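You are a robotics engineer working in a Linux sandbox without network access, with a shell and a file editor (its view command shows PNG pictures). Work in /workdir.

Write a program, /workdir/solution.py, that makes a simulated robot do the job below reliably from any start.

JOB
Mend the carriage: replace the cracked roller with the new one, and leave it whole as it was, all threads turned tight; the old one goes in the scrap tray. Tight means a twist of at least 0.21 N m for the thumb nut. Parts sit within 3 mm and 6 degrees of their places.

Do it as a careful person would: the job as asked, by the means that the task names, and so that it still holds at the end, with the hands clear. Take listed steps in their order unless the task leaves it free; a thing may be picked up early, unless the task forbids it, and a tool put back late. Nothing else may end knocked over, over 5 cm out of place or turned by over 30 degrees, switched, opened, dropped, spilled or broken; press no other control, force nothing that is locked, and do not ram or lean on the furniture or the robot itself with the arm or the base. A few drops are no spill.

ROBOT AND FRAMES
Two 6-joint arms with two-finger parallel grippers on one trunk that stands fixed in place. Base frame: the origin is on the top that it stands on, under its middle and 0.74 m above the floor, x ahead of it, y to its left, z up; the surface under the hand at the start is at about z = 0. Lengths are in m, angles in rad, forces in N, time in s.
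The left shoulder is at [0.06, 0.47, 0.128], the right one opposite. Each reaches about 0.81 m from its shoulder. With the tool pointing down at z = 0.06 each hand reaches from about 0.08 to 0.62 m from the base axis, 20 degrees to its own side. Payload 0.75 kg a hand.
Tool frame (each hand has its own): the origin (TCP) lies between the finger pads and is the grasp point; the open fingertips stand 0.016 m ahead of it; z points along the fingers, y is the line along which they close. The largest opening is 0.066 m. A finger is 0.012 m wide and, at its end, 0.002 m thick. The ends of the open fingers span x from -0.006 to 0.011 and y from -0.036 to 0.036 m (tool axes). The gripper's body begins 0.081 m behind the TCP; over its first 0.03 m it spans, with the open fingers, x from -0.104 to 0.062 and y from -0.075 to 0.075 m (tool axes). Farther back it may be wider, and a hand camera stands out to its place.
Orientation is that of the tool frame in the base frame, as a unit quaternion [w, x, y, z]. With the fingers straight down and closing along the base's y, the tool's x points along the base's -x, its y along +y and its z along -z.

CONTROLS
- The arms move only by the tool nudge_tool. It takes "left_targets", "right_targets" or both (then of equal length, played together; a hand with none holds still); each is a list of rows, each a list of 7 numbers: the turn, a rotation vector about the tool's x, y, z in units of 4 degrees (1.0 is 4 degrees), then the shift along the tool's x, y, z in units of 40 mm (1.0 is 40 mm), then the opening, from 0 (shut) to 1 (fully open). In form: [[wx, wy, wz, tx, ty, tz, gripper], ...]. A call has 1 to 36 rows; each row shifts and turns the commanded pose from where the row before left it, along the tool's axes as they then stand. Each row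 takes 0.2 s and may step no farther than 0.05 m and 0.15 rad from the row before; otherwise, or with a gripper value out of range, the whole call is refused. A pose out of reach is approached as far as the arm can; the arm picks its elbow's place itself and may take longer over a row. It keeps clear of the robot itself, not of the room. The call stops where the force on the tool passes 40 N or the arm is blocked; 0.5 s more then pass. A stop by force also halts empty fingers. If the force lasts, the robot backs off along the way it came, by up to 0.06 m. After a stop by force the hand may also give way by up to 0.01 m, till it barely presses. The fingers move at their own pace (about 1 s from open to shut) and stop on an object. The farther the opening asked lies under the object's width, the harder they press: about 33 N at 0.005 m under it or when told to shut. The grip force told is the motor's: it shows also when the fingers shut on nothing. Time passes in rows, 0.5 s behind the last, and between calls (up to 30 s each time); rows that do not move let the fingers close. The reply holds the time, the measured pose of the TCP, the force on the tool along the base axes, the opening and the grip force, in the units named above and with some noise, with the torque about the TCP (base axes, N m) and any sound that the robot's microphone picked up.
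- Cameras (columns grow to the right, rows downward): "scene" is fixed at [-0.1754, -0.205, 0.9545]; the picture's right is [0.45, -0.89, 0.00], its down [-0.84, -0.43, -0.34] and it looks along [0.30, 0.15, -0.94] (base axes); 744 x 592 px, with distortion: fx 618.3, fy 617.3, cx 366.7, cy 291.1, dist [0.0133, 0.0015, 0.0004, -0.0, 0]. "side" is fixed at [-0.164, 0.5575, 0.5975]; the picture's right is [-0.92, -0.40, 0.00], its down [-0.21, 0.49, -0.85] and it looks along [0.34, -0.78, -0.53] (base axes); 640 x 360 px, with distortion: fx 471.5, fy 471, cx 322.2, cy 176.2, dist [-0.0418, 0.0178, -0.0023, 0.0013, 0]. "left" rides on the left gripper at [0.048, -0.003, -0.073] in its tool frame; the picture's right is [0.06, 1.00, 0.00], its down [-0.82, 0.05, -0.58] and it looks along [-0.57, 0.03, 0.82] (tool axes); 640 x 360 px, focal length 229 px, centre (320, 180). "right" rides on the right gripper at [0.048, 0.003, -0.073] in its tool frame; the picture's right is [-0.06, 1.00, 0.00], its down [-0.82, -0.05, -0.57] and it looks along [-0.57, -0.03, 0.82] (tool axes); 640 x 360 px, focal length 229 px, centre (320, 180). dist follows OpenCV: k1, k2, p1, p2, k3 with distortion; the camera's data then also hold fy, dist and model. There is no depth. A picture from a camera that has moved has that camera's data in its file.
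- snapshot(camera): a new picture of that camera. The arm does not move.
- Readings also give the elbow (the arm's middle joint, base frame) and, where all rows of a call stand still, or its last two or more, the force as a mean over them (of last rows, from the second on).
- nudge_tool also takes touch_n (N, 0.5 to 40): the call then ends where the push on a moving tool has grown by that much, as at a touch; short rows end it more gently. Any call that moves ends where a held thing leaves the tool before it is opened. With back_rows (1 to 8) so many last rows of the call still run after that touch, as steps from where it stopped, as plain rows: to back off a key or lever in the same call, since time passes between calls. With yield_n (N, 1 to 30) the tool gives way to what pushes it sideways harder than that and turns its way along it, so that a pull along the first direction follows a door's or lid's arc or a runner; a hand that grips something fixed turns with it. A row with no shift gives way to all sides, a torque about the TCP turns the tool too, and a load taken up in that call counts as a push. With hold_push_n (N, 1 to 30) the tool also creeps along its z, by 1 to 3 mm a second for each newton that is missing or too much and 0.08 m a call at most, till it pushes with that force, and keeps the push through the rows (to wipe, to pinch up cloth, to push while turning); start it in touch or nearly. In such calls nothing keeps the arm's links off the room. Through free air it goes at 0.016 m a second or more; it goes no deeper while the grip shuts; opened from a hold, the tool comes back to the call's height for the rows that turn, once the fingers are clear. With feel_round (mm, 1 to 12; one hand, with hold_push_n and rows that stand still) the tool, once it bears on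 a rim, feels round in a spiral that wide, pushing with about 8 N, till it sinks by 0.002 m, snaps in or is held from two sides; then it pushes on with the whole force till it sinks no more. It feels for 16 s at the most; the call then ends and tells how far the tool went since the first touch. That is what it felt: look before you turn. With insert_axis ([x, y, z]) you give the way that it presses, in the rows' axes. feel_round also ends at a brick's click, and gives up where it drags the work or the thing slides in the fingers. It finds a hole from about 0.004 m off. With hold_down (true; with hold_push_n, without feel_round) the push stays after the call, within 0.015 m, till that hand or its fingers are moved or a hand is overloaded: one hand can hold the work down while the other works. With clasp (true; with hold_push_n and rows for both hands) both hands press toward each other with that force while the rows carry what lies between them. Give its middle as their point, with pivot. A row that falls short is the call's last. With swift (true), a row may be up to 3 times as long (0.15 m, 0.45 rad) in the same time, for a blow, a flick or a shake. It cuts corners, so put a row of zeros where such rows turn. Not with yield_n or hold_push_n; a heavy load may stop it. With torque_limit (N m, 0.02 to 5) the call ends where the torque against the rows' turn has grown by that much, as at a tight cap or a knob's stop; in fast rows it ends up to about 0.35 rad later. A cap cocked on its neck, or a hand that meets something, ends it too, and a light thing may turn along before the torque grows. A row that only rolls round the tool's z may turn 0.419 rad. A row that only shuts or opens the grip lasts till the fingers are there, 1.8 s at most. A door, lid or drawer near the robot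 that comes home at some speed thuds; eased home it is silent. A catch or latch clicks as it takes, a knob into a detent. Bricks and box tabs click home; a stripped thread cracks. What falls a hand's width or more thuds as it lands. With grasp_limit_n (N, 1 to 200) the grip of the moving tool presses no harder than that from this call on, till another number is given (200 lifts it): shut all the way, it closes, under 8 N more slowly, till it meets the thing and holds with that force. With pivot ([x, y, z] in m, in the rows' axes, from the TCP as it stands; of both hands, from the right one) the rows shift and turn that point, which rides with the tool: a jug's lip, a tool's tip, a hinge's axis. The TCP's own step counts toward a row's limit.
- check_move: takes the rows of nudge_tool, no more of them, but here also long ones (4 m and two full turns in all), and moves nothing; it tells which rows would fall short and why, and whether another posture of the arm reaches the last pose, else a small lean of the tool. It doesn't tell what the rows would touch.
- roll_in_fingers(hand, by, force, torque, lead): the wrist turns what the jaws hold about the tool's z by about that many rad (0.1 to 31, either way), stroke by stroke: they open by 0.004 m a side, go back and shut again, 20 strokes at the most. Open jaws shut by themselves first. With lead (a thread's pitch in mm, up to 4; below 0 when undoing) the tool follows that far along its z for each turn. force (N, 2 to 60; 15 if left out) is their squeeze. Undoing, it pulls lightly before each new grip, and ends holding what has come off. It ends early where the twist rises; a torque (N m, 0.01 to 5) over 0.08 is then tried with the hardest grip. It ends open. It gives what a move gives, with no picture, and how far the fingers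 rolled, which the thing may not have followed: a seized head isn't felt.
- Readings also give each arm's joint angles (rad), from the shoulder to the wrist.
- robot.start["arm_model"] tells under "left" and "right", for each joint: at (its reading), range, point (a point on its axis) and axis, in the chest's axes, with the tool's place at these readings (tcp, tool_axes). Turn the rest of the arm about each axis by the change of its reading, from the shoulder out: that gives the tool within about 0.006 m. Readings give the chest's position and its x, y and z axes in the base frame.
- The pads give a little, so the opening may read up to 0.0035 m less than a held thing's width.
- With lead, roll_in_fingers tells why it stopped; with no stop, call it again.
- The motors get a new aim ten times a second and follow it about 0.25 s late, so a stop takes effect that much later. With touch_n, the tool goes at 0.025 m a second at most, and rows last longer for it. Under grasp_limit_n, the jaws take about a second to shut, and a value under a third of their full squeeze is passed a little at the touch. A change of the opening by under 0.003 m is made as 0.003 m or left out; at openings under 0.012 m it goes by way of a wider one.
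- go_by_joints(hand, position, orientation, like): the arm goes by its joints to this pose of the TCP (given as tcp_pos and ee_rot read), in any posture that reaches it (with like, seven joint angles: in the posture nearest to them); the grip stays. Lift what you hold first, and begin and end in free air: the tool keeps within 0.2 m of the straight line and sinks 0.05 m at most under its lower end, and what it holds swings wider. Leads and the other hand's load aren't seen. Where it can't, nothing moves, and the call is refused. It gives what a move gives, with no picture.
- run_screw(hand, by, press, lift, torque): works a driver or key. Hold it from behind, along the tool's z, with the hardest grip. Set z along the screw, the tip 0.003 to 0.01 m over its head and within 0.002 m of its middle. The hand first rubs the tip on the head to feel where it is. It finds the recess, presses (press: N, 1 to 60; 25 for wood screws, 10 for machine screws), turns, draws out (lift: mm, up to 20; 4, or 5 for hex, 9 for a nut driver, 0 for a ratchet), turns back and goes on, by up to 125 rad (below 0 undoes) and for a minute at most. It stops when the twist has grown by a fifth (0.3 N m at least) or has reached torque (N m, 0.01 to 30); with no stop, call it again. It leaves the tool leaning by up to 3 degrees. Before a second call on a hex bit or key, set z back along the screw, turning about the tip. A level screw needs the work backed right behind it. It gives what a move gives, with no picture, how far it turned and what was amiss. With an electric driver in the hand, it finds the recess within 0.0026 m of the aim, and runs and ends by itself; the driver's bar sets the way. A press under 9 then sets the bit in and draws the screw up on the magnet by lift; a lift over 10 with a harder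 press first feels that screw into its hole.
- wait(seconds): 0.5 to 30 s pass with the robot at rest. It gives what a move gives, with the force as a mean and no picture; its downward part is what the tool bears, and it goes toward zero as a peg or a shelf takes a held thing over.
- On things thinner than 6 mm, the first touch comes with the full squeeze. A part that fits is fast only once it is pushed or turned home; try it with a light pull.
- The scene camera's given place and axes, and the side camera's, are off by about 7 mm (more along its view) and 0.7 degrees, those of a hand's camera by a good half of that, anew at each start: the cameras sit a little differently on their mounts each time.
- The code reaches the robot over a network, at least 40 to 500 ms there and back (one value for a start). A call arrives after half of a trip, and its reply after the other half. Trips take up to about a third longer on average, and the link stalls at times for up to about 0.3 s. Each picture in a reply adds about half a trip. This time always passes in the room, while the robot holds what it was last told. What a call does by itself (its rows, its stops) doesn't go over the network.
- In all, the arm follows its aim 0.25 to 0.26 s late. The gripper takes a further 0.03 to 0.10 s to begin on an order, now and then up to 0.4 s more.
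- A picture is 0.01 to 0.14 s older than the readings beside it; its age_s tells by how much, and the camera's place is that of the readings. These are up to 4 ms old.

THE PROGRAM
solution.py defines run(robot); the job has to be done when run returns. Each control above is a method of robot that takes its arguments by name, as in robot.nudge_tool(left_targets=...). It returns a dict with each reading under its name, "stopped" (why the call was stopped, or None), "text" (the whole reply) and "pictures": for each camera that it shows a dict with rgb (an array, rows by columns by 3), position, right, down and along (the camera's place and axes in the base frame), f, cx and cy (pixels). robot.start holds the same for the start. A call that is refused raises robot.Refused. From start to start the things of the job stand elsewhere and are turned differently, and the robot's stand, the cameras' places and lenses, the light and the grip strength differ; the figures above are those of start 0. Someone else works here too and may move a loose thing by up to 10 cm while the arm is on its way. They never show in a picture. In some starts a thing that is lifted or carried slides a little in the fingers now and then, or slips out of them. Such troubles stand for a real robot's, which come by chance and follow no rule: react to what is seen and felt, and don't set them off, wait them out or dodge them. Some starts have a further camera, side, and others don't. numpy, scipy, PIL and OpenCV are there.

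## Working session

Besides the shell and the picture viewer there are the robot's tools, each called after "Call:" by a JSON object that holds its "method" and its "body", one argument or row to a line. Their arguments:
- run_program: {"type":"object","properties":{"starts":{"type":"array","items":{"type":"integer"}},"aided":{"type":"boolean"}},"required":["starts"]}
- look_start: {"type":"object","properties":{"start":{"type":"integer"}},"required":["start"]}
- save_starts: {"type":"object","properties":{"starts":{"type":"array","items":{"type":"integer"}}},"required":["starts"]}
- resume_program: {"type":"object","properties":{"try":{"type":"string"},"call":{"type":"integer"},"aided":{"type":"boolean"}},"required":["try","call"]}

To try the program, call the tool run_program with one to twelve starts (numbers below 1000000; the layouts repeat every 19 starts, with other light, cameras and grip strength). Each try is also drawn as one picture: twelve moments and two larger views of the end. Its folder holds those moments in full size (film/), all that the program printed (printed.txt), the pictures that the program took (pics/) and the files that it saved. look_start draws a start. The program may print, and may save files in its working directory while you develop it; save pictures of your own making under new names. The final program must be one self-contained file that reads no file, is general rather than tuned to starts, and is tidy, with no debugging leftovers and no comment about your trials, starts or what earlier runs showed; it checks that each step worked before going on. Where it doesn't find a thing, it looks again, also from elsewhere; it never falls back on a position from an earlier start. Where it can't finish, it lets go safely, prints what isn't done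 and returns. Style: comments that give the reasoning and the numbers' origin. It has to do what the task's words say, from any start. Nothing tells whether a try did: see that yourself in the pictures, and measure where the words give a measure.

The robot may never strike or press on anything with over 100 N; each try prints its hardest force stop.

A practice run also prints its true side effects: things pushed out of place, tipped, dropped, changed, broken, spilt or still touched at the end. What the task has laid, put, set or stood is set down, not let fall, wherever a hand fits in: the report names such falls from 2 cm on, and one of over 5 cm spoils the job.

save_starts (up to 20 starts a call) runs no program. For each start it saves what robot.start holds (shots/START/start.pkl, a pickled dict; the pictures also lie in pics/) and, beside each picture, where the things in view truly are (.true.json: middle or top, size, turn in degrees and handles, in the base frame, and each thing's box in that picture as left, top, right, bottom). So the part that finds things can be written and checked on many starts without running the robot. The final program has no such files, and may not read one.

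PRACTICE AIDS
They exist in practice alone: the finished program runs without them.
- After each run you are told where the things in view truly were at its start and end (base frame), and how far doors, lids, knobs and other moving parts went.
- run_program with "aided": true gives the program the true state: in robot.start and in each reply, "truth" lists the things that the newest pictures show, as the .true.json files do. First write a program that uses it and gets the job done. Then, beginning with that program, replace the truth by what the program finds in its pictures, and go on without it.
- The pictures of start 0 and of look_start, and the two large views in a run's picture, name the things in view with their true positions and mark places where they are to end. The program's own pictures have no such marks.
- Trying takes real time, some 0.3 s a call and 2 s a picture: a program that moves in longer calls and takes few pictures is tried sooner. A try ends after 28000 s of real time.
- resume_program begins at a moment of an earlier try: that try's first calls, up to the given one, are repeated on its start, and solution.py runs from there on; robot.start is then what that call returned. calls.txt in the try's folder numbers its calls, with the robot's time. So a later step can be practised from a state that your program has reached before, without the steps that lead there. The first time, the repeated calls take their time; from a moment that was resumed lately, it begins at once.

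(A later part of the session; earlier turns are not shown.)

```bash
cd /workdir; d=$(ls -d runs/* | tail -1); cat $d/printed.txt; ls $d/pics | grep png
```

```text
left 2.7 [0.25 0.35 0.22] err [-0.8 -4.2 -0.8] [-0.46 -0.23  0.11] [1.3, -1.2, 0.7] 0.066 None
right 5.9 [0.17 0.03 0.19] err [ 4.4 -3.4  0.7] [-0.46 -0.34  0.11] [-1.6, -4.6, -1.7] 0.066 None
snap 3
right 8.0 [ 0.19 -0.01  0.13] err [ 1.1 -0.3 -7.2] [-1.15 -0.23  0.  ] [1.5, 4.1, 0.4] 0.066 None
snap 5
right 9.7 [ 0.19  -0.011  0.13 ] err [ 1.1  0.2 -7.3] [-1.15 -0.23  0.  ] [1.6, 4.6, -0.1] 0.066 None
right 10.8 [ 0.19  -0.012  0.13 ] err [ 0.9  0.3 -7. ] [-1.15 -0.23  0.  ] [1.6, 4.7, 0.4] 0.066 None
right 11.9 [ 0.19  -0.013  0.13 ] err [ 0.9  1.2 -6.9] [-1.15 -0.23  0.  ] [1.1, 3.9, 0.5] 0.066 None
right 13.0 [ 0.19  -0.014  0.13 ] err [ 0.6  1.3 -7.1] [-1.15 -0.23  0.  ] [1.3, 4.4, 0.8] 0.066 None
right 14.1 [ 0.19  -0.015  0.13 ] err [ 0.4  1.4 -7.6] [-1.03 -0.23  0.  ] [1.6, 3.7, 0.7] 0.066 None
right 15.2 [ 0.19  -0.016  0.13 ] err [ 0.3  2.  -7.2] [-1.03 -0.23  0.  ] [0.9, 3.1, -0.4] 0.066 None
right 16.3 [ 0.19  -0.017  0.13 ] err [-0.1  1.5 -7.3] [-1.03 -0.23  0.  ] [1.3, 4.8, 0.0] 0.066 None
right 17.4 [ 0.19  -0.018  0.13 ] err [-0.1  2.4 -6.8] [-1.03 -0.23  0.  ] [1.7, 3.7, 0.4] 0.066 None
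snap 14
right 18.9 [ 0.19  -0.017  0.13 ] err [ 0.   1.4 -7. ] [-1.15 -0.23  0.  ] [-0.1, 3.6, -0.3] 0.066 None
right 20.0 [ 0.19  -0.016  0.13 ] err [ 0.   0.3 -6.9] [-1.03 -0.23  0.  ] [0.7, 1.9, -0.1] 0.066 None
right 21.1 [ 0.19  -0.015  0.13 ] err [ 0.  -0.7 -6.8] [-1.15 -0.23  0.  ] [0.4, 0.5, -0.9] 0.066 None
right 22.3 [ 0.19  -0.014  0.13 ] err [-0.1 -2.1 -5.8] [-1.15 -0.23  0.  ] [-1.2, -2.5, -0.5] 0.066 None
right 23.3 [ 0.19  -0.013  0.13 ] err [ 0.5 -1.7 -3.8] [-0.92 -0.34  0.  ] [-0.2, -2.3, -1.9] 0.066 None
right 24.4 [ 0.19  -0.012  0.13 ] err [ 0.7 -1.2 -1.3] [-0.57 -0.46  0.  ] [-1.8, -3.6, -1.4] 0.066 None
right 25.5 [ 0.19  -0.011  0.13 ] err [ 1.  -1.5  0.1] [-0.46 -0.46  0.  ] [-1.0, -3.6, 0.1] 0.066 None
right 26.5 [ 0.19 -0.01  0.13] err [ 1.  -1.5 -0.8] [-0.46 -0.46  0.  ] [-0.7, -3.2, -0.9] 0.066 None
snap 23
right 28.1 [ 0.191 -0.01   0.13 ] err [ 0.1 -1.3 -0.7] [-0.46 -0.46  0.  ] [-1.3, -3.0, -1.1] 0.066 None
right 29.2 [ 0.192 -0.01   0.13 ] err [-0.9 -1.2 -0.6] [-0.46 -0.46  0.  ] [-0.7, -2.4, -0.1] 0.066 None
right 30.3 [ 0.193 -0.01   0.13 ] err [-1.8 -1.1 -0.6] [-0.46 -0.46  0.11] [-0.1, -2.6, -0.8] 0.066 None
right 31.3 [ 0.194 -0.01   0.13 ] err [-2.7 -1.2 -0.5] [-0.46 -0.46  0.11] [-0.4, -3.6, -1.3] 0.066 None
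right 32.5 [ 0.195 -0.01   0.13 ] err [-2.4 -0.9 -0.3] [-0.46 -0.46  0.11] [-1.6, -4.1, -0.5] 0.066 None
right 33.6 [ 0.196 -0.01   0.13 ] err [-3.3 -0.7 -0.3] [-0.46 -0.46  0.11] [-1.5, -3.5, -1.5] 0.066 None
right 34.7 [ 0.197 -0.01   0.13 ] err [-2.3 -1.4 -0.2] [-0.46 -0.46  0.11] [-1.6, -3.1, 0.1] 0.066 None
right 35.7 [ 0.198 -0.01   0.13 ] err [-1.6 -2.1  0. ] [-0.46 -0.46  0.11] [-1.0, -3.4, -0.3] 0.066 None
snap 32
right 37.4 [ 0.197 -0.01   0.13 ] err [-0.4 -1.9  0.1] [-0.46 -0.46  0.11] [-0.8, -3.3, -0.2] 0.066 None
right 38.4 [ 0.196 -0.01   0.13 ] err [ 0.6 -1.3  0.1] [-0.46 -0.34  0.11] [-0.2, 0.3, 0.2] 0.066 None
right 39.5 [ 0.195 -0.01   0.13 ] err [ 1.6 -1.4  0. ] [-0.46 -0.34  0.11] [-1.3, -1.4, -1.4] 0.066 None
right 40.6 [ 0.194 -0.01   0.13 ] err [ 2.6 -1.3  0. ] [-0.46 -0.34  0.11] [-0.7, -2.0, 0.0] 0.066 None
right 41.6 [ 0.193 -0.01   0.13 ] err [ 3.6 -1.   0. ] [-0.34 -0.46  0.11] [0.3, 1.0, 1.2] 0.066 None
right 42.8 [ 0.192 -0.01   0.13 ] err [ 4.6 -0.9 -0.1] [-0.34 -0.46  0.  ] [0.8, 0.7, 0.7] 0.066 None
right 43.9 [ 0.191 -0.01   0.13 ] err [ 3.5 -0.7 -0.4] [-0.34 -0.46  0.  ] [1.0, -0.6, 0.1] 0.066 None
right 45.0 [ 0.19 -0.01  0.13] err [ 3.9 -0.3 -0.4] [-0.34 -0.46  0.  ] [0.7, -0.3, 1.2] 0.066 None
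snap 41
right 46.6 [ 0.19  -0.01   0.105] err [4.5 2.4 3.5] [ 0.11 -0.57  0.  ] [0.3, 0.7, 0.8] 0.066 None
snap 43
right 49.0 [ 0.19  -0.01   0.105] err [4.5 2.2 1.8] [ 0.11 -0.57  0.  ] [0.8, -0.1, -0.3] 0.0 None
snap 45
right 51.5 [ 0.19  -0.01   0.105] err [4.3 2.  1.3] [ 0.   -0.57  0.  ] [0.4, -0.3, 1.0] 0.028 None
snap 47
right 55.4 [ 0.19  -0.01   0.105] err [ 3.8  0.2 -2.8] [-0.32 -0.49 -0.65] [1.1, 1.9, 1.2] 0.066 None
snap 49
right 57.3 [0.19  0.03  0.105] err [ 2.2 -4.7 -2.5] [-0.49 -0.49 -0.16] [-1.3, -5.0, -0.3] 0.066 None
snap 51
right 59.5 [ 0.19  -0.06   0.105] err [-0.3  3.3 -5.4] [-0.73 -0.41 -0.16] [0.8, 3.3, -0.7] 0.066 None
snap 53
right 61.5 [ 0.19 -0.06  0.04] err [0.6 3.7 5.3] [ 0.32 -0.65  0.  ] [-0.1, -0.5, 1.5] 0.066 None
snap 55
right 63.5 [ 0.19 -0.06  0.12] err [ -0.8   0.1 -10.3] [-1.38 -0.24 -0.16] [-0.1, -0.5, -1.3] 0.066 None
right 66.8 [ 0.25 -0.3   0.2 ] err [0.6 3.3 1.9] [ 0.   -0.34  0.69] [0.9, 1.0, 1.2] 0.066 None
snap 58
left 70.0 [0.19 0.13 0.15] err [ 0.7  3.4 -1.5] [ 0.23 -0.46 -0.23] [-0.6, 3.1, -1.1] 0.066 None
snap 60
left 72.0 [0.19  0.13  0.105] err [ 2.8 -2.2  4.6] [-0.46 -0.8   0.  ] [0.2, -0.6, 0.2] 0.066 None
snap 62
left 73.9 [0.19  0.06  0.105] err [1.3 5.  0.6] [ 0.23 -0.57 -0.11] [-0.5, 3.9, -1.6] 0.066 None
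snap 64
left 77.8 [0.19  0.13  0.105] err [-1.9 -2.8 -3.1] [ 0.57 -0.41  0.16] [-0.1, -2.3, 0.0] 0.066 None
snap 66
left 79.9 [0.19  0.06  0.105] err [3.3 2.6 0.2] [ 0.24 -0.57 -0.  ] [-1.4, 4.2, 0.1] 0.066 None
snap 68
snap 69
snap 70
000_left.png
000_right.png
000_scene.png
000_side.png
004_right.png
006_right.png
017_right.png
027_right.png
038_right.png
048_right.png
051_right.png
053_right.png
055_right.png
058_right.png
061_right.png
063_right.png
065_right.png
069_right.png
072_left.png
074_left.png
076_left.png
079_left.png
081_left.png
082_scene.png
083_side.png
```

```bash
cd /workdir; cat > mont.py <<'EOF'
import cv2, numpy as np, sys
def mont(files,out,cols=3,scale=1.0,crop=None):
    ims=[]
    for f in files:
        im=cv2.imread(f) if isinstance(f,str) else f.copy()
        if crop: im=im[crop[1]:crop[3],crop[0]:crop[2]]
        if scale!=1: im=cv2.resize(im,None,fx=scale,fy=scale,interpolation=cv2.INTER_CUBIC if scale>1 else cv2.INTER_AREA)
        im=np.ascontiguousarray(im)
        if isinstance(f,str): cv2.putText(im,f.split('/')[-1][:-4],(5,16),0,0.5,(0,255,255),1)
        ims.append(im)
    h=max(i.shape[0] for i in ims); w=max(i.shape[1] for i in ims)
    ims=[cv2.copyMakeBorder(i,0,h-i.shape[0],0,w-i.shape[1],cv2.BORDER_CONSTANT) for i in ims]
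    while len(ims)%cols: ims.append(ims[0]*0)
    cv2.imwrite(out,np.vstack([np.hstack(ims[i:i+cols]) for i in range(0,len(ims),cols)]))
if __name__=='__main__':
    mont(sys.argv[4:],sys.argv[1],int(sys.argv[2]),float(sys.argv[3]))
EOF
p=runs/003_start0/pics; python3 mont.py view/a.png 3 1 $p/{004,006,051,053,055,058,061,063,065}_right.png $p/{072,076,081}_left.png
```

```text
(no output)
```

View /workdir/view/a.png

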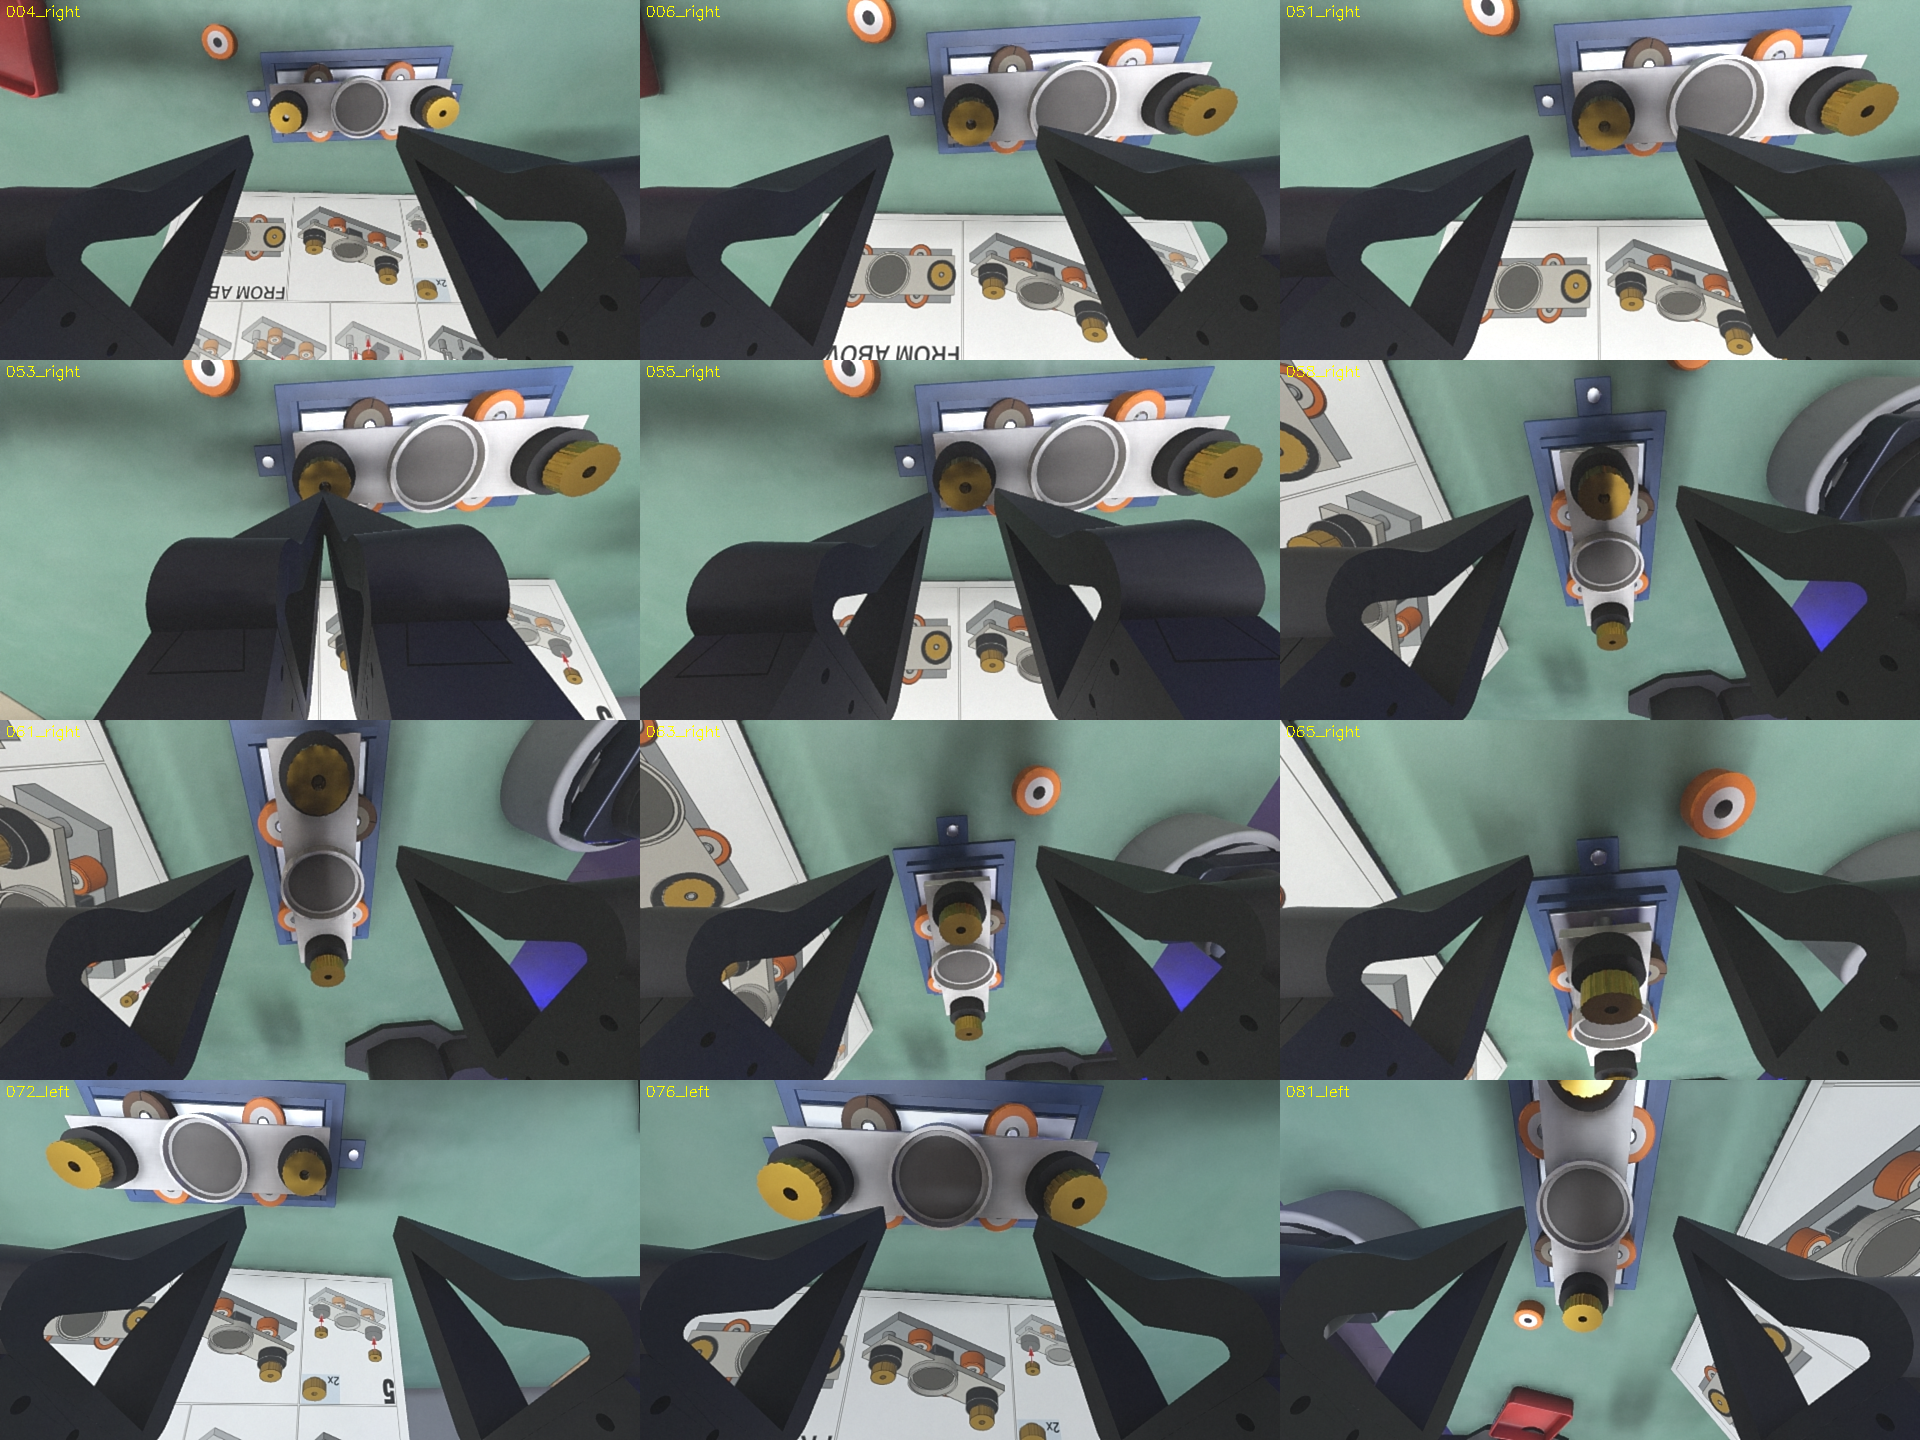

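```bash
cd /workdir; p=runs/003_start0/pics; python3 -c "
from mont import *
p='$p'
a=cv2.resize(cv2.imread(p+'/051_right.png')[0:180,230:640],None,fx=4,fy=4,interpolation=cv2.INTER_CUBIC)
b=cv2.resize(cv2.imread(p+'/065_right.png')[100:360,220:420],None,fx=4,fy=4,interpolation=cv2.INTER_CUBIC)
c=cv2.resize(cv2.imread(p+'/058_right.png')[0:260,220:420],None,fx=4,fy=4,interpolation=cv2.INTER_CUBIC)
g=lambda x:(255*(x/255.)**0.7).astype(np.uint8)
cv2.imwrite('view/a.png',g(a)); cv2.imwrite('view/b.png',g(np.hstack([b,c])))
"
```

```text
(no output)
```

View /workdir/view/a.png

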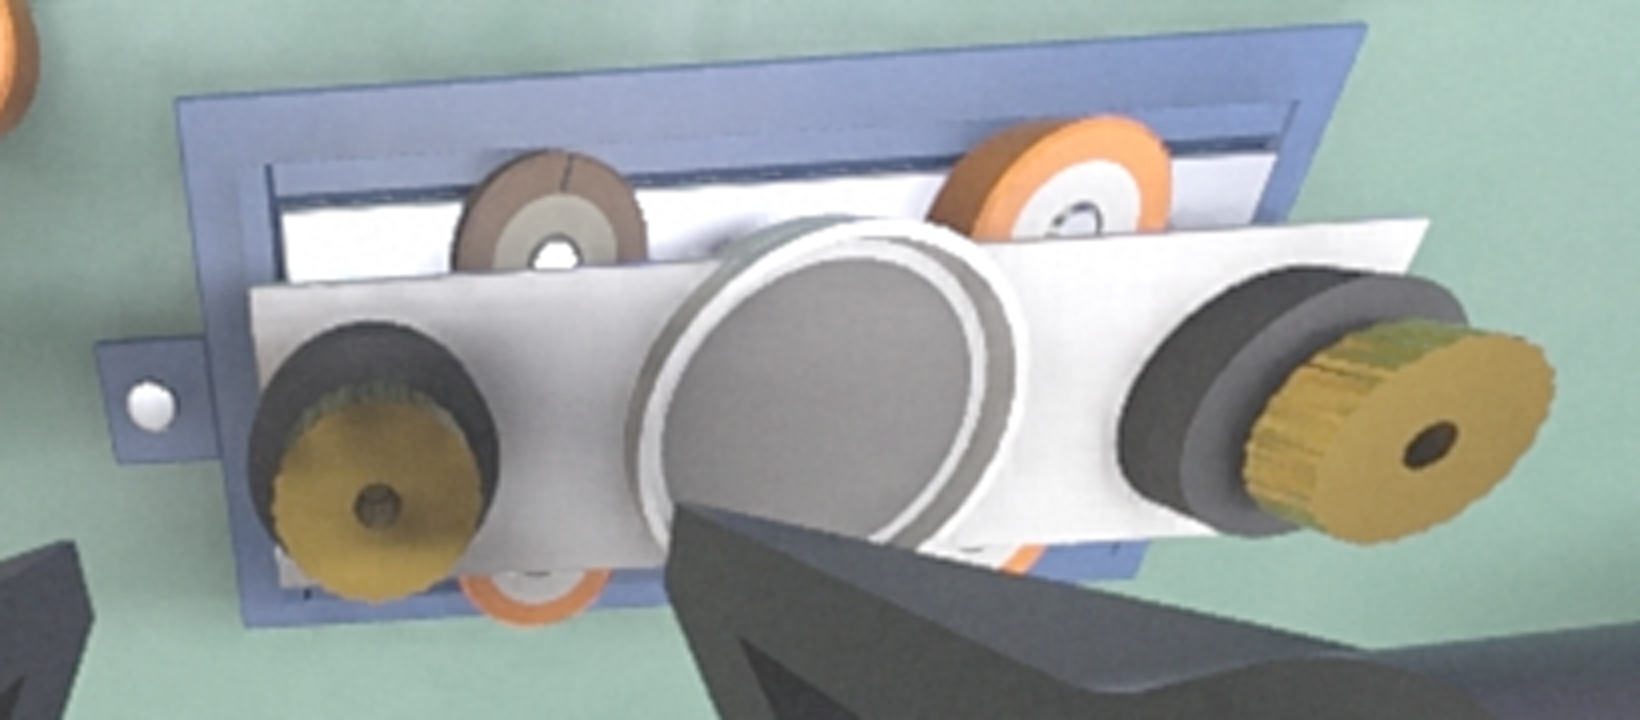

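View /workdir/view/b.png

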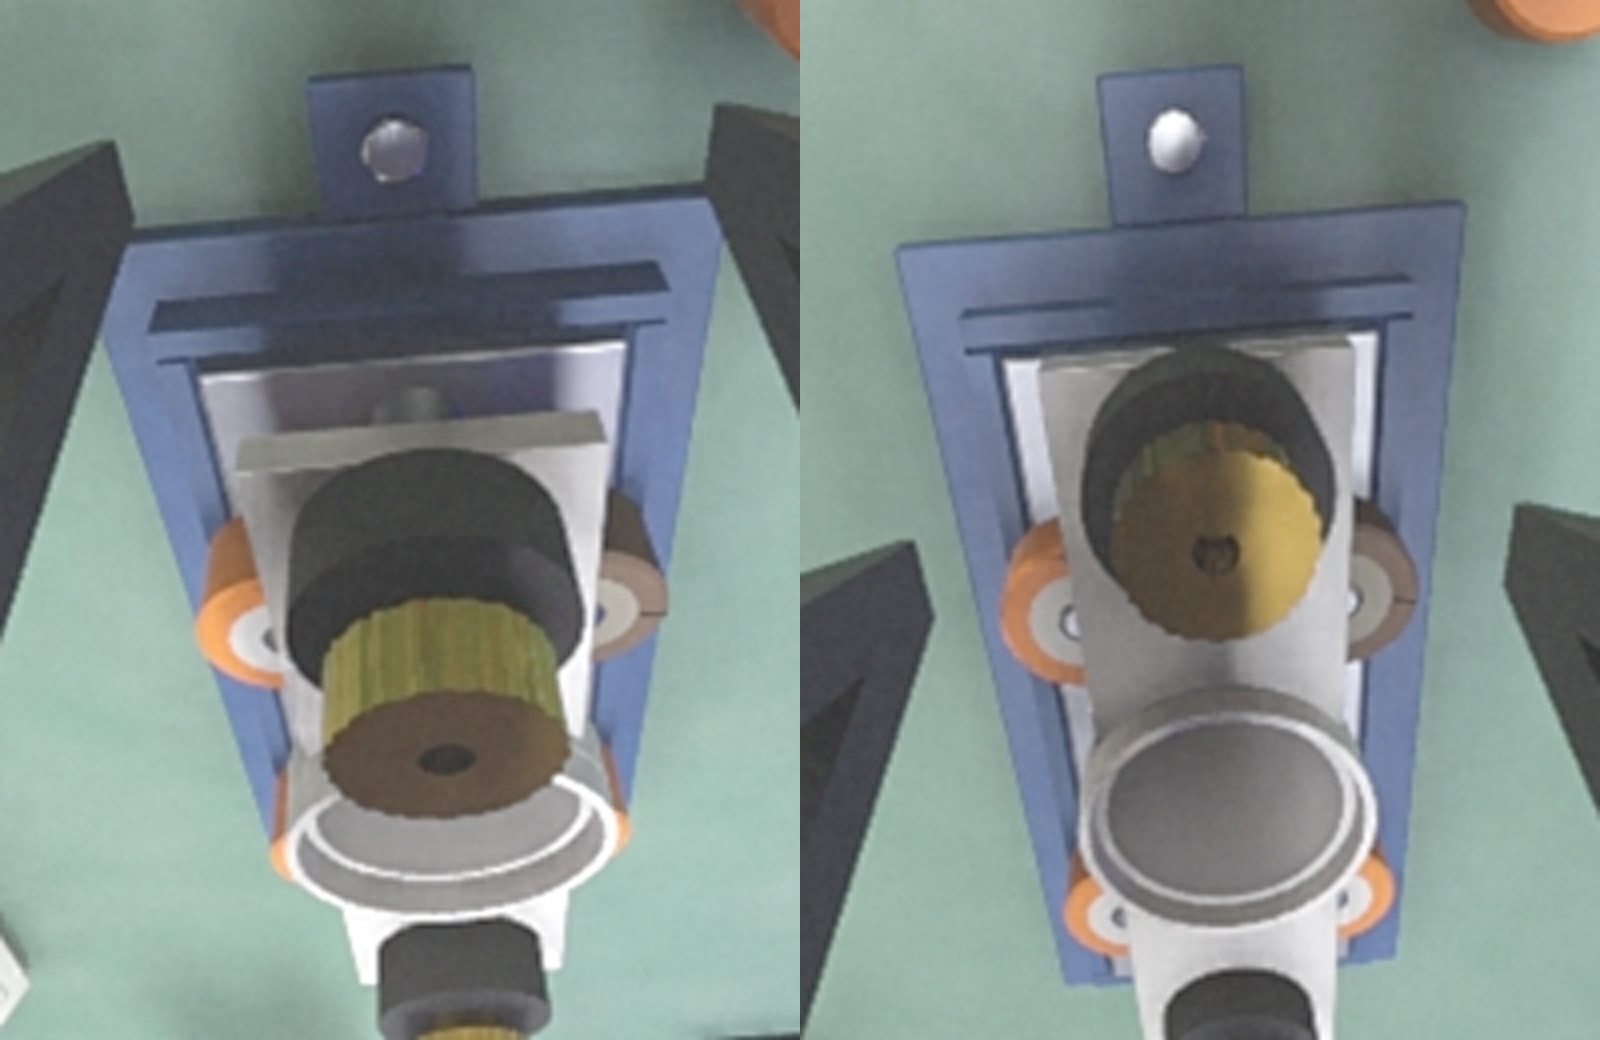

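```bash
cd /workdir; mkdir -p dev; cat > dev/vis0.py <<'EOF'
import numpy as np, cv2, pickle
from scipy.spatial.transform import Rotation as Rot
from scipy.optimize import least_squares
from scipy.ndimage import map_coordinates, gaussian_filter1d
A=np.array
def R_of(q): return Rot.from_quat([q[1],q[2],q[3],q[0]]).as_matrix()
def ortho(M):
    u,_,v=np.linalg.svd(M); return u@v
def cam_of(p): return ortho(np.column_stack([p['right'],p['down'],p['along']])), A(p['position'],float)
def proj(R,t,P,f=229.3,c=(320,180)):
    q=(P-t)@R
    return q[...,:2]/q[...,2:]*f+A(c)-0.5
def line(a,b,step=0.002,trim=0.002):
    a,b=A(a,float),A(b,float); L=np.linalg.norm(b-a); d=(b-a)/L
    return a,b
EOF
python3 - <<'EOF'
import pickle, numpy as np, sys
sys.path.insert(0,'dev')
from vis0 import *
L=pickle.load(open('runs/003_start0/log.pkl','rb'))
S=[x for x in L if x[0]=='snap']
for i,(k,s,r) in enumerate(S):
    c=list(s['pictures'])[0]; p=s['pictures'][c]
    if c in('left','right'):
        R,t=cam_of(p); Rt=R_of(r[c+'_ee_rot']); pt=A(r[c+'_tcp_pos'])
        print(i,c,np.round(Rt.T@(t-pt),4),np.round(np.degrees(Rot.from_matrix(Rt.T@R).as_rotvec()),2),p['f'],p['age_s'],p['position'])
im=S[6][1]['pictures']['right']['rgb']
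print(im[10:24,400]); print(im[120,280:295])
print(p.keys())
EOF
```

```text
0 right [ 0.0469  0.0033 -0.0737] [-26.76 -28.57  90.33] 229.3 0.031 [0.1271 0.0304 0.2641]
1 right [ 0.0475  0.0025 -0.0738] [-26.82 -28.54  90.25] 229.3 0.049 [ 0.1433 -0.0063  0.1963]
2 right [ 0.0476  0.003  -0.0732] [-26.86 -28.55  90.25] 229.3 0.041 [ 0.142  -0.0113  0.1961]
3 right [ 0.047   0.0031 -0.0734] [-26.76 -28.56  90.24] 229.3 0.037 [ 0.1434 -0.0078  0.2022]
4 right [ 0.0474  0.0032 -0.0736] [-26.81 -28.55  90.28] 229.3 0.026 [ 0.1484 -0.0084  0.2032]
5 right [ 0.0475  0.0032 -0.0735] [-26.86 -28.57  90.25] 229.3 0.029 [ 0.1458 -0.0067  0.2027]
6 right [ 0.0474  0.003  -0.0726] [-26.93 -28.54  90.23] 229.3 0.045 [ 0.1464 -0.0047  0.1806]
7 right [ 0.0475  0.0031 -0.0738] [-26.86 -28.58  90.2 ] 229.3 0.047 [ 0.1463 -0.0048  0.1801]
8 right [ 0.0473  0.0031 -0.0737] [-26.85 -28.56  90.22] 229.3 0.026 [ 0.1463 -0.0049  0.1795]
9 right [ 0.0476  0.0026 -0.0734] [-26.91 -28.58  90.19] 229.3 0.039 [ 0.19   -0.0569  0.1758]
10 right [ 0.0467  0.0023 -0.0736] [-26.99 -28.72  90.24] 229.3 0.024 [ 0.1891 -0.0208  0.1765]
11 right [ 0.0484  0.0025 -0.0733] [-26.77 -28.45  90.21] 229.3 0.028 [ 0.1865 -0.1042  0.1735]
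12 right [ 0.0475  0.0027 -0.0731] [-26.79 -28.68  90.23] 229.3 0.025 [ 0.1871 -0.1042  0.1181]
13 right [ 0.0471  0.0028 -0.0736] [-26.8  -28.45  90.42] 229.3 0.022 [ 0.203  -0.2945  0.2752]
14 left [ 0.0478 -0.0036 -0.0733] [-28.1  -26.47  83.55] 229.3 0.04 [0.1423 0.1297 0.2214]
15 left [ 0.0479 -0.0027 -0.073 ] [-28.01 -26.48  83.65] 229.3 0.035 [0.1439 0.1257 0.1819]
16 left [ 0.0482 -0.0034 -0.0735] [-28.06 -26.5   83.61] 229.3 0.026 [0.1424 0.0614 0.1786]
17 left [ 0.0478 -0.0028 -0.0737] [-28.03 -26.51  83.78] 229.3 0.039 [0.1846 0.1743 0.176 ]
18 left [ 0.047  -0.0032 -0.0734] [-28.09 -26.46  83.67] 229.3 0.03 [0.1894 0.1093 0.1788]
[[147 171 167]
 [144 168 164]
 [140 164 160]
 [138 162 157]
 [145 167 164]
 [140 160 167]
 [ 86 105 128]
 [102 119 155]
 [131 146 186]
 [131 144 185]
 [131 143 184]
 [132 144 185]
 [132 146 185]
 [132 145 184]]
[[ 93 107 102]
 [ 89 102  97]
 [ 89 102  97]
 [ 90 102  98]
 [ 88 102  99]
 [ 86  99 100]
 [ 60  71  81]
 [ 66  74  92]
 [ 67  74  96]
 [ 64  73  93]
 [ 67  75  93]
 [ 64  70  85]
 [ 43  47  55]
 [ 41  41  44]
 [ 42  40  43]]
dict_keys(['position', 'right', 'down', 'along', 'f', 'cx', 'cy', 'fy', 'dist', 'model', 'age_s', 'rgb'])
```

```bash
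cd /workdir; cat > dev/init0.py <<'EOF'
import pickle, numpy as np, sys
sys.path.insert(0,'dev')
from vis0 import *
L=pickle.load(open('runs/003_start0/log.pkl','rb'))
S=[x for x in L if x[0]=='snap']
p=S[6][1]['pictures']['right']; R0,t0=cam_of(p); t0=t0-A([0.19,0.06,0])
U=A([(177,99),(1367,23),(246,628),(1133,578),(95,342),(118,463),(378,505),(1430,445),(251,290),(1429,218),(282,588),(555,258),(1077,221),(283,210),(1276,152)])/4+A([230,0])-0.5
def pts(x):
    a,b,c,d,w=x[6:]
    return A([(-a,-b,.006),(-a,b,.006),(a,-b,.006),(a,b,.006),(-c,-d,.004),(c,-d,.004),(0,-.07,.073),(0,.07,.073),(-w,-.087,.043),(-w,.087,.043),(w,-.087,.043),(-.024,-.04,.035),(-.024,.04,.035),(-.033,-.083,.016),(-.033,.083,.016)])
f=lambda x:(proj(Rot.from_rotvec(x[:3]).as_matrix()@R0,t0+x[3:6],pts(x))-U).ravel()
s=least_squares(f,[0]*6+[.05,.1,.012,.12,.022])
print(np.degrees(s.x[:3]),s.x[3:]); print(np.round(s.fun.reshape(-1,2),1))
EOF
python3 dev/init0.py
```

```text
[1.33435022 3.80955163 0.50781449] [ 0.00307816 -0.00856361  0.01218666  0.04947163  0.09927446  0.01167054
  0.12139403  0.02373931]
[[ 0.1 -0.3]
 [ 0.1  0.2]
 [ 0.1 -0. ]
 [ 0.1 -0.2]
 [-0.   0.2]
 [ 0.   0.2]
 [ 0.4 -0.2]
 [ 0.2 -0.6]
 [-0.1 -0.2]
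 [ 0.6  0. ]
 [-0.1 -0.7]
 [ 0.3  1.1]
 [-0.9  2.6]
 [-0.6 -0.8]
 [-0.4 -1.4]]
```

```bash
cd /workdir; python3 - <<'EOF'
import pickle, numpy as np, sys, os
sys.path.insert(0,'dev')
from vis0 import *
from mont import mont
fs=[]
for s in range(19):
    if s==12: continue
    r=pickle.load(open(f'shots/{s}/start.pkl','rb'))
    for c in ('left','right'):
        p=r['pictures'][c]
        R,t=cam_of(p); Rt=R_of(r[c+'_ee_rot']); pt=A(r[c+'_tcp_pos'])
        if s<8: print(s,c,np.round(Rt.T@(t-pt),4),np.round(np.degrees(Rot.from_matrix(Rt.T@R).as_rotvec()),2),p['f'],p['cx'],p['cy'],p['fy'],p['dist'],p['model'],p['rgb'].shape)
    fs.append(f'shots/{s}/pics/000_right.png')
mont(fs[:16],'view/a.png',4,0.75)
EOF
```

```text
Traceback (most recent call last):
  File "<stdin>", line 12, in <module>
KeyError: 'fy'
```

View /workdir/view/a.png

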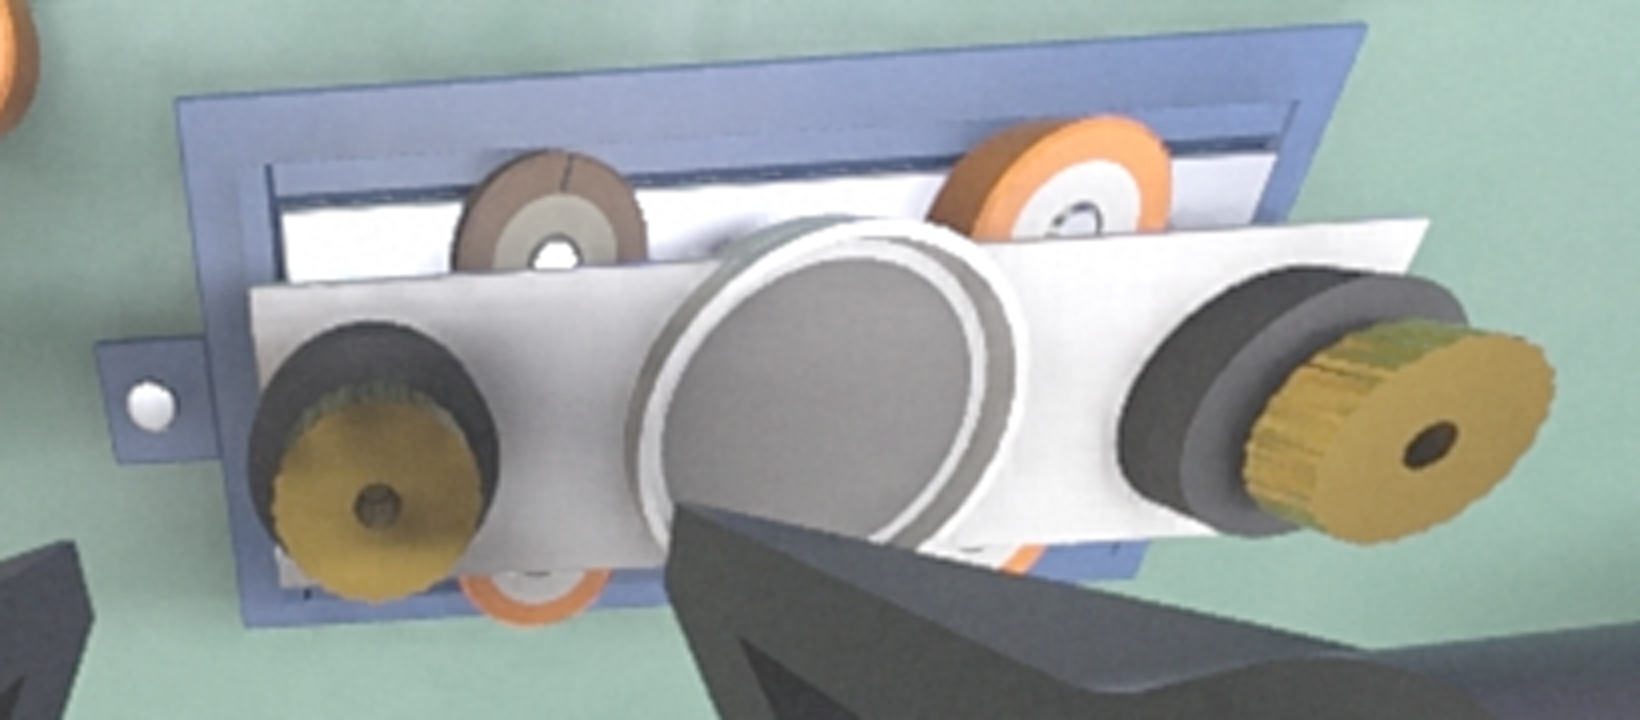

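```bash
cd /workdir; python3 - <<'EOF'
import pickle, numpy as np, sys, os
sys.path.insert(0,'dev')
from vis0 import *
from mont import mont
fs=[]
for s in range(19):
    if s==12: continue
    r=pickle.load(open(f'shots/{s}/start.pkl','rb'))
    for c in ('left','right'):
        p=r['pictures'][c]
        R,t=cam_of(p); Rt=R_of(r[c+'_ee_rot']); pt=A(r[c+'_tcp_pos'])
        if s<8: print(s,c,np.round(Rt.T@(t-pt),4),np.round(np.degrees(Rot.from_matrix(Rt.T@R).as_rotvec()),2),p['f'],p['cx'],p['cy'],p.get('dist'),p['rgb'].shape)
    fs.append(f'shots/{s}/pics/000_right.png')
mont(fs[:16],'view/a.png',4,0.7)
EOF
```

```text
0 left [ 0.0481 -0.0029 -0.0735] [-28.07 -26.55  83.61] 229.3 320.0 180.0 None (360, 640, 3)
0 right [ 0.0476  0.0031 -0.0737] [-26.87 -28.54  90.29] 229.3 320.0 180.0 None (360, 640, 3)
1 left [ 0.0482 -0.0028 -0.0735] [-28.   -26.5   83.71] 229.3 320.0 180.0 None (360, 640, 3)
1 right [ 0.0473  0.0026 -0.0739] [-26.9  -28.53  90.3 ] 229.3 320.0 180.0 None (360, 640, 3)
2 left [ 0.0472 -0.0025 -0.0734] [-28.03 -26.57  83.57] 229.3 320.0 180.0 None (360, 640, 3)
2 right [ 0.0479  0.0028 -0.0736] [-26.9  -28.65  90.23] 229.3 320.0 180.0 None (360, 640, 3)
3 left [ 0.0474 -0.003  -0.0735] [-28.2  -26.41  83.7 ] 229.3 320.0 180.0 None (360, 640, 3)
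3 right [ 0.048   0.0027 -0.0737] [-26.92 -28.48  90.23] 229.3 320.0 180.0 None (360, 640, 3)
4 left [ 0.0476 -0.0026 -0.0731] [-28.04 -26.47  83.76] 229.3 320.0 180.0 None (360, 640, 3)
4 right [ 0.0477  0.0024 -0.0733] [-26.78 -28.5   90.28] 229.3 320.0 180.0 None (360, 640, 3)
5 left [ 0.0479 -0.0028 -0.0734] [-28.14 -26.42  83.64] 229.3 320.0 180.0 None (360, 640, 3)
5 right [ 0.0475  0.0031 -0.0735] [-26.98 -28.55  90.27] 229.3 320.0 180.0 None (360, 640, 3)
6 left [ 0.0476 -0.0032 -0.0735] [-27.94 -26.58  83.62] 229.3 320.0 180.0 None (360, 640, 3)
6 right [ 0.048   0.0029 -0.0737] [-26.81 -28.66  90.27] 229.3 320.0 180.0 None (360, 640, 3)
7 left [ 0.0473 -0.0025 -0.0736] [-28.2  -26.36  83.57] 229.3 320.0 180.0 None (360, 640, 3)
7 right [ 0.0463  0.0027 -0.0714] [-26.91 -28.48  90.31] 229.3 320.0 180.0 None (360, 640, 3)
```

View /workdir/view/a.png

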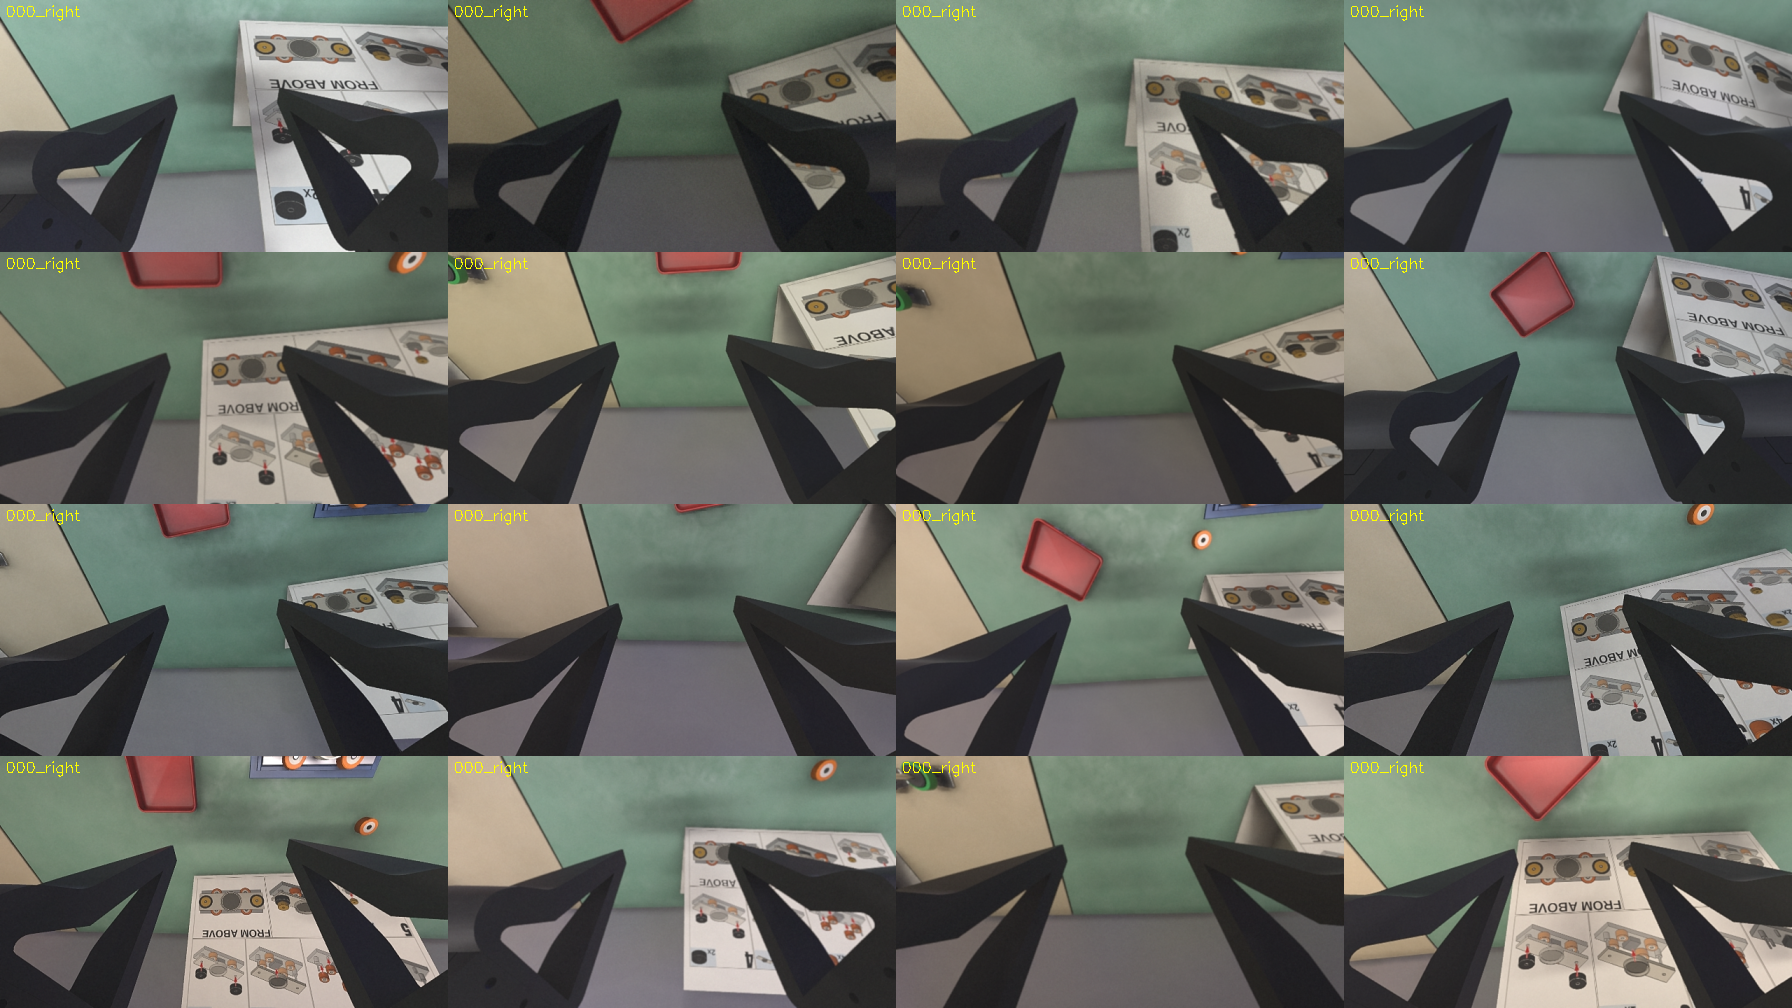

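```bash
cd /workdir; cat > solution.py <<'EOF'
import numpy as np, pickle, time, os
from scipy.spatial.transform import Rotation as Rot

def R_of(q): return Rot.from_quat([q[1],q[2],q[3],q[0]]).as_matrix()
def down(yaw): return Rot.from_euler('z',yaw).as_matrix() @ np.diag([-1.,1,-1])
LOG=[]
def run(robot):
    st={'r':robot.start}
    A=np.array
    C=A([x for x in robot.start['truth'] if x['name']=='cup deck'][0]['centre']); C[2]=0
    cmd={h:[A(robot.start[h+'_tcp_pos']),R_of(robot.start[h+'_ee_rot'])] for h in ('left','right')}
    def move(h,p,R,g=1.0,still=0,**kw):
        p0,R0=cmd[h]
        rv=Rot.from_matrix(R0.T@R).as_rotvec()
        n=int(max(1,np.ceil(np.linalg.norm(p-p0)/0.03),np.ceil(np.linalg.norm(rv)/0.14)))
        rows=[];Rc=R0
        for i in range(n):
            rows.append(list(rv/n/np.radians(4))+list(Rc.T@(p-p0)/n/0.04)+[g]); Rc=Rc@Rot.from_rotvec(rv/n).as_matrix()
        rows+=[[0,0,0,0,0,0,g]]*still
        r=robot.nudge_tool(**{h+'_targets':[[float(x) for x in w] for w in rows]},**kw)
        cmd[h]=[p,R]; st['r']=r
        LOG.append(('move',r,h,p,R))
        return r
    def snap(c):
        s=robot.snapshot(camera=c); LOG.append(('snap',s,st['r']))
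    move('left',A([0.25,0.35,0.25]),down(0)); move('right',A([0.25,-0.35,0.25]),down(0)); snap('scene')
    for h,sg in (('right',-1),('left',1)):
        move(h,C+A([0,sg*0.04,0.18]),down(0),still=1); snap(h)
        p=C+A([0,sg*0.05,0.125])
        move(h,p,down(0),still=1); snap(h)
        move(h,p,down(0),g=0.42,still=4); snap(h)
        for y in (-0.4,0.4,1.0,1.57,2.3):
            move(h,p,down(-sg*y),still=3); snap(h)
        move(h,C+A([0,0,0.125]),down(0),still=1); snap(h)
        move(h,C+A([0.03,sg*0.14,0.125]),down(-sg*0.8),still=1); snap(h)
        move(h,C+A([0.03,sg*0.16,0.06]),down(-sg*1.2),still=1); snap(h)
        move(h,A([0.25,sg*0.35,0.25]),down(0))
    pickle.dump((C,robot.start,LOG),open('log.pkl','wb'))
EOF
```

```text
(no output)
```

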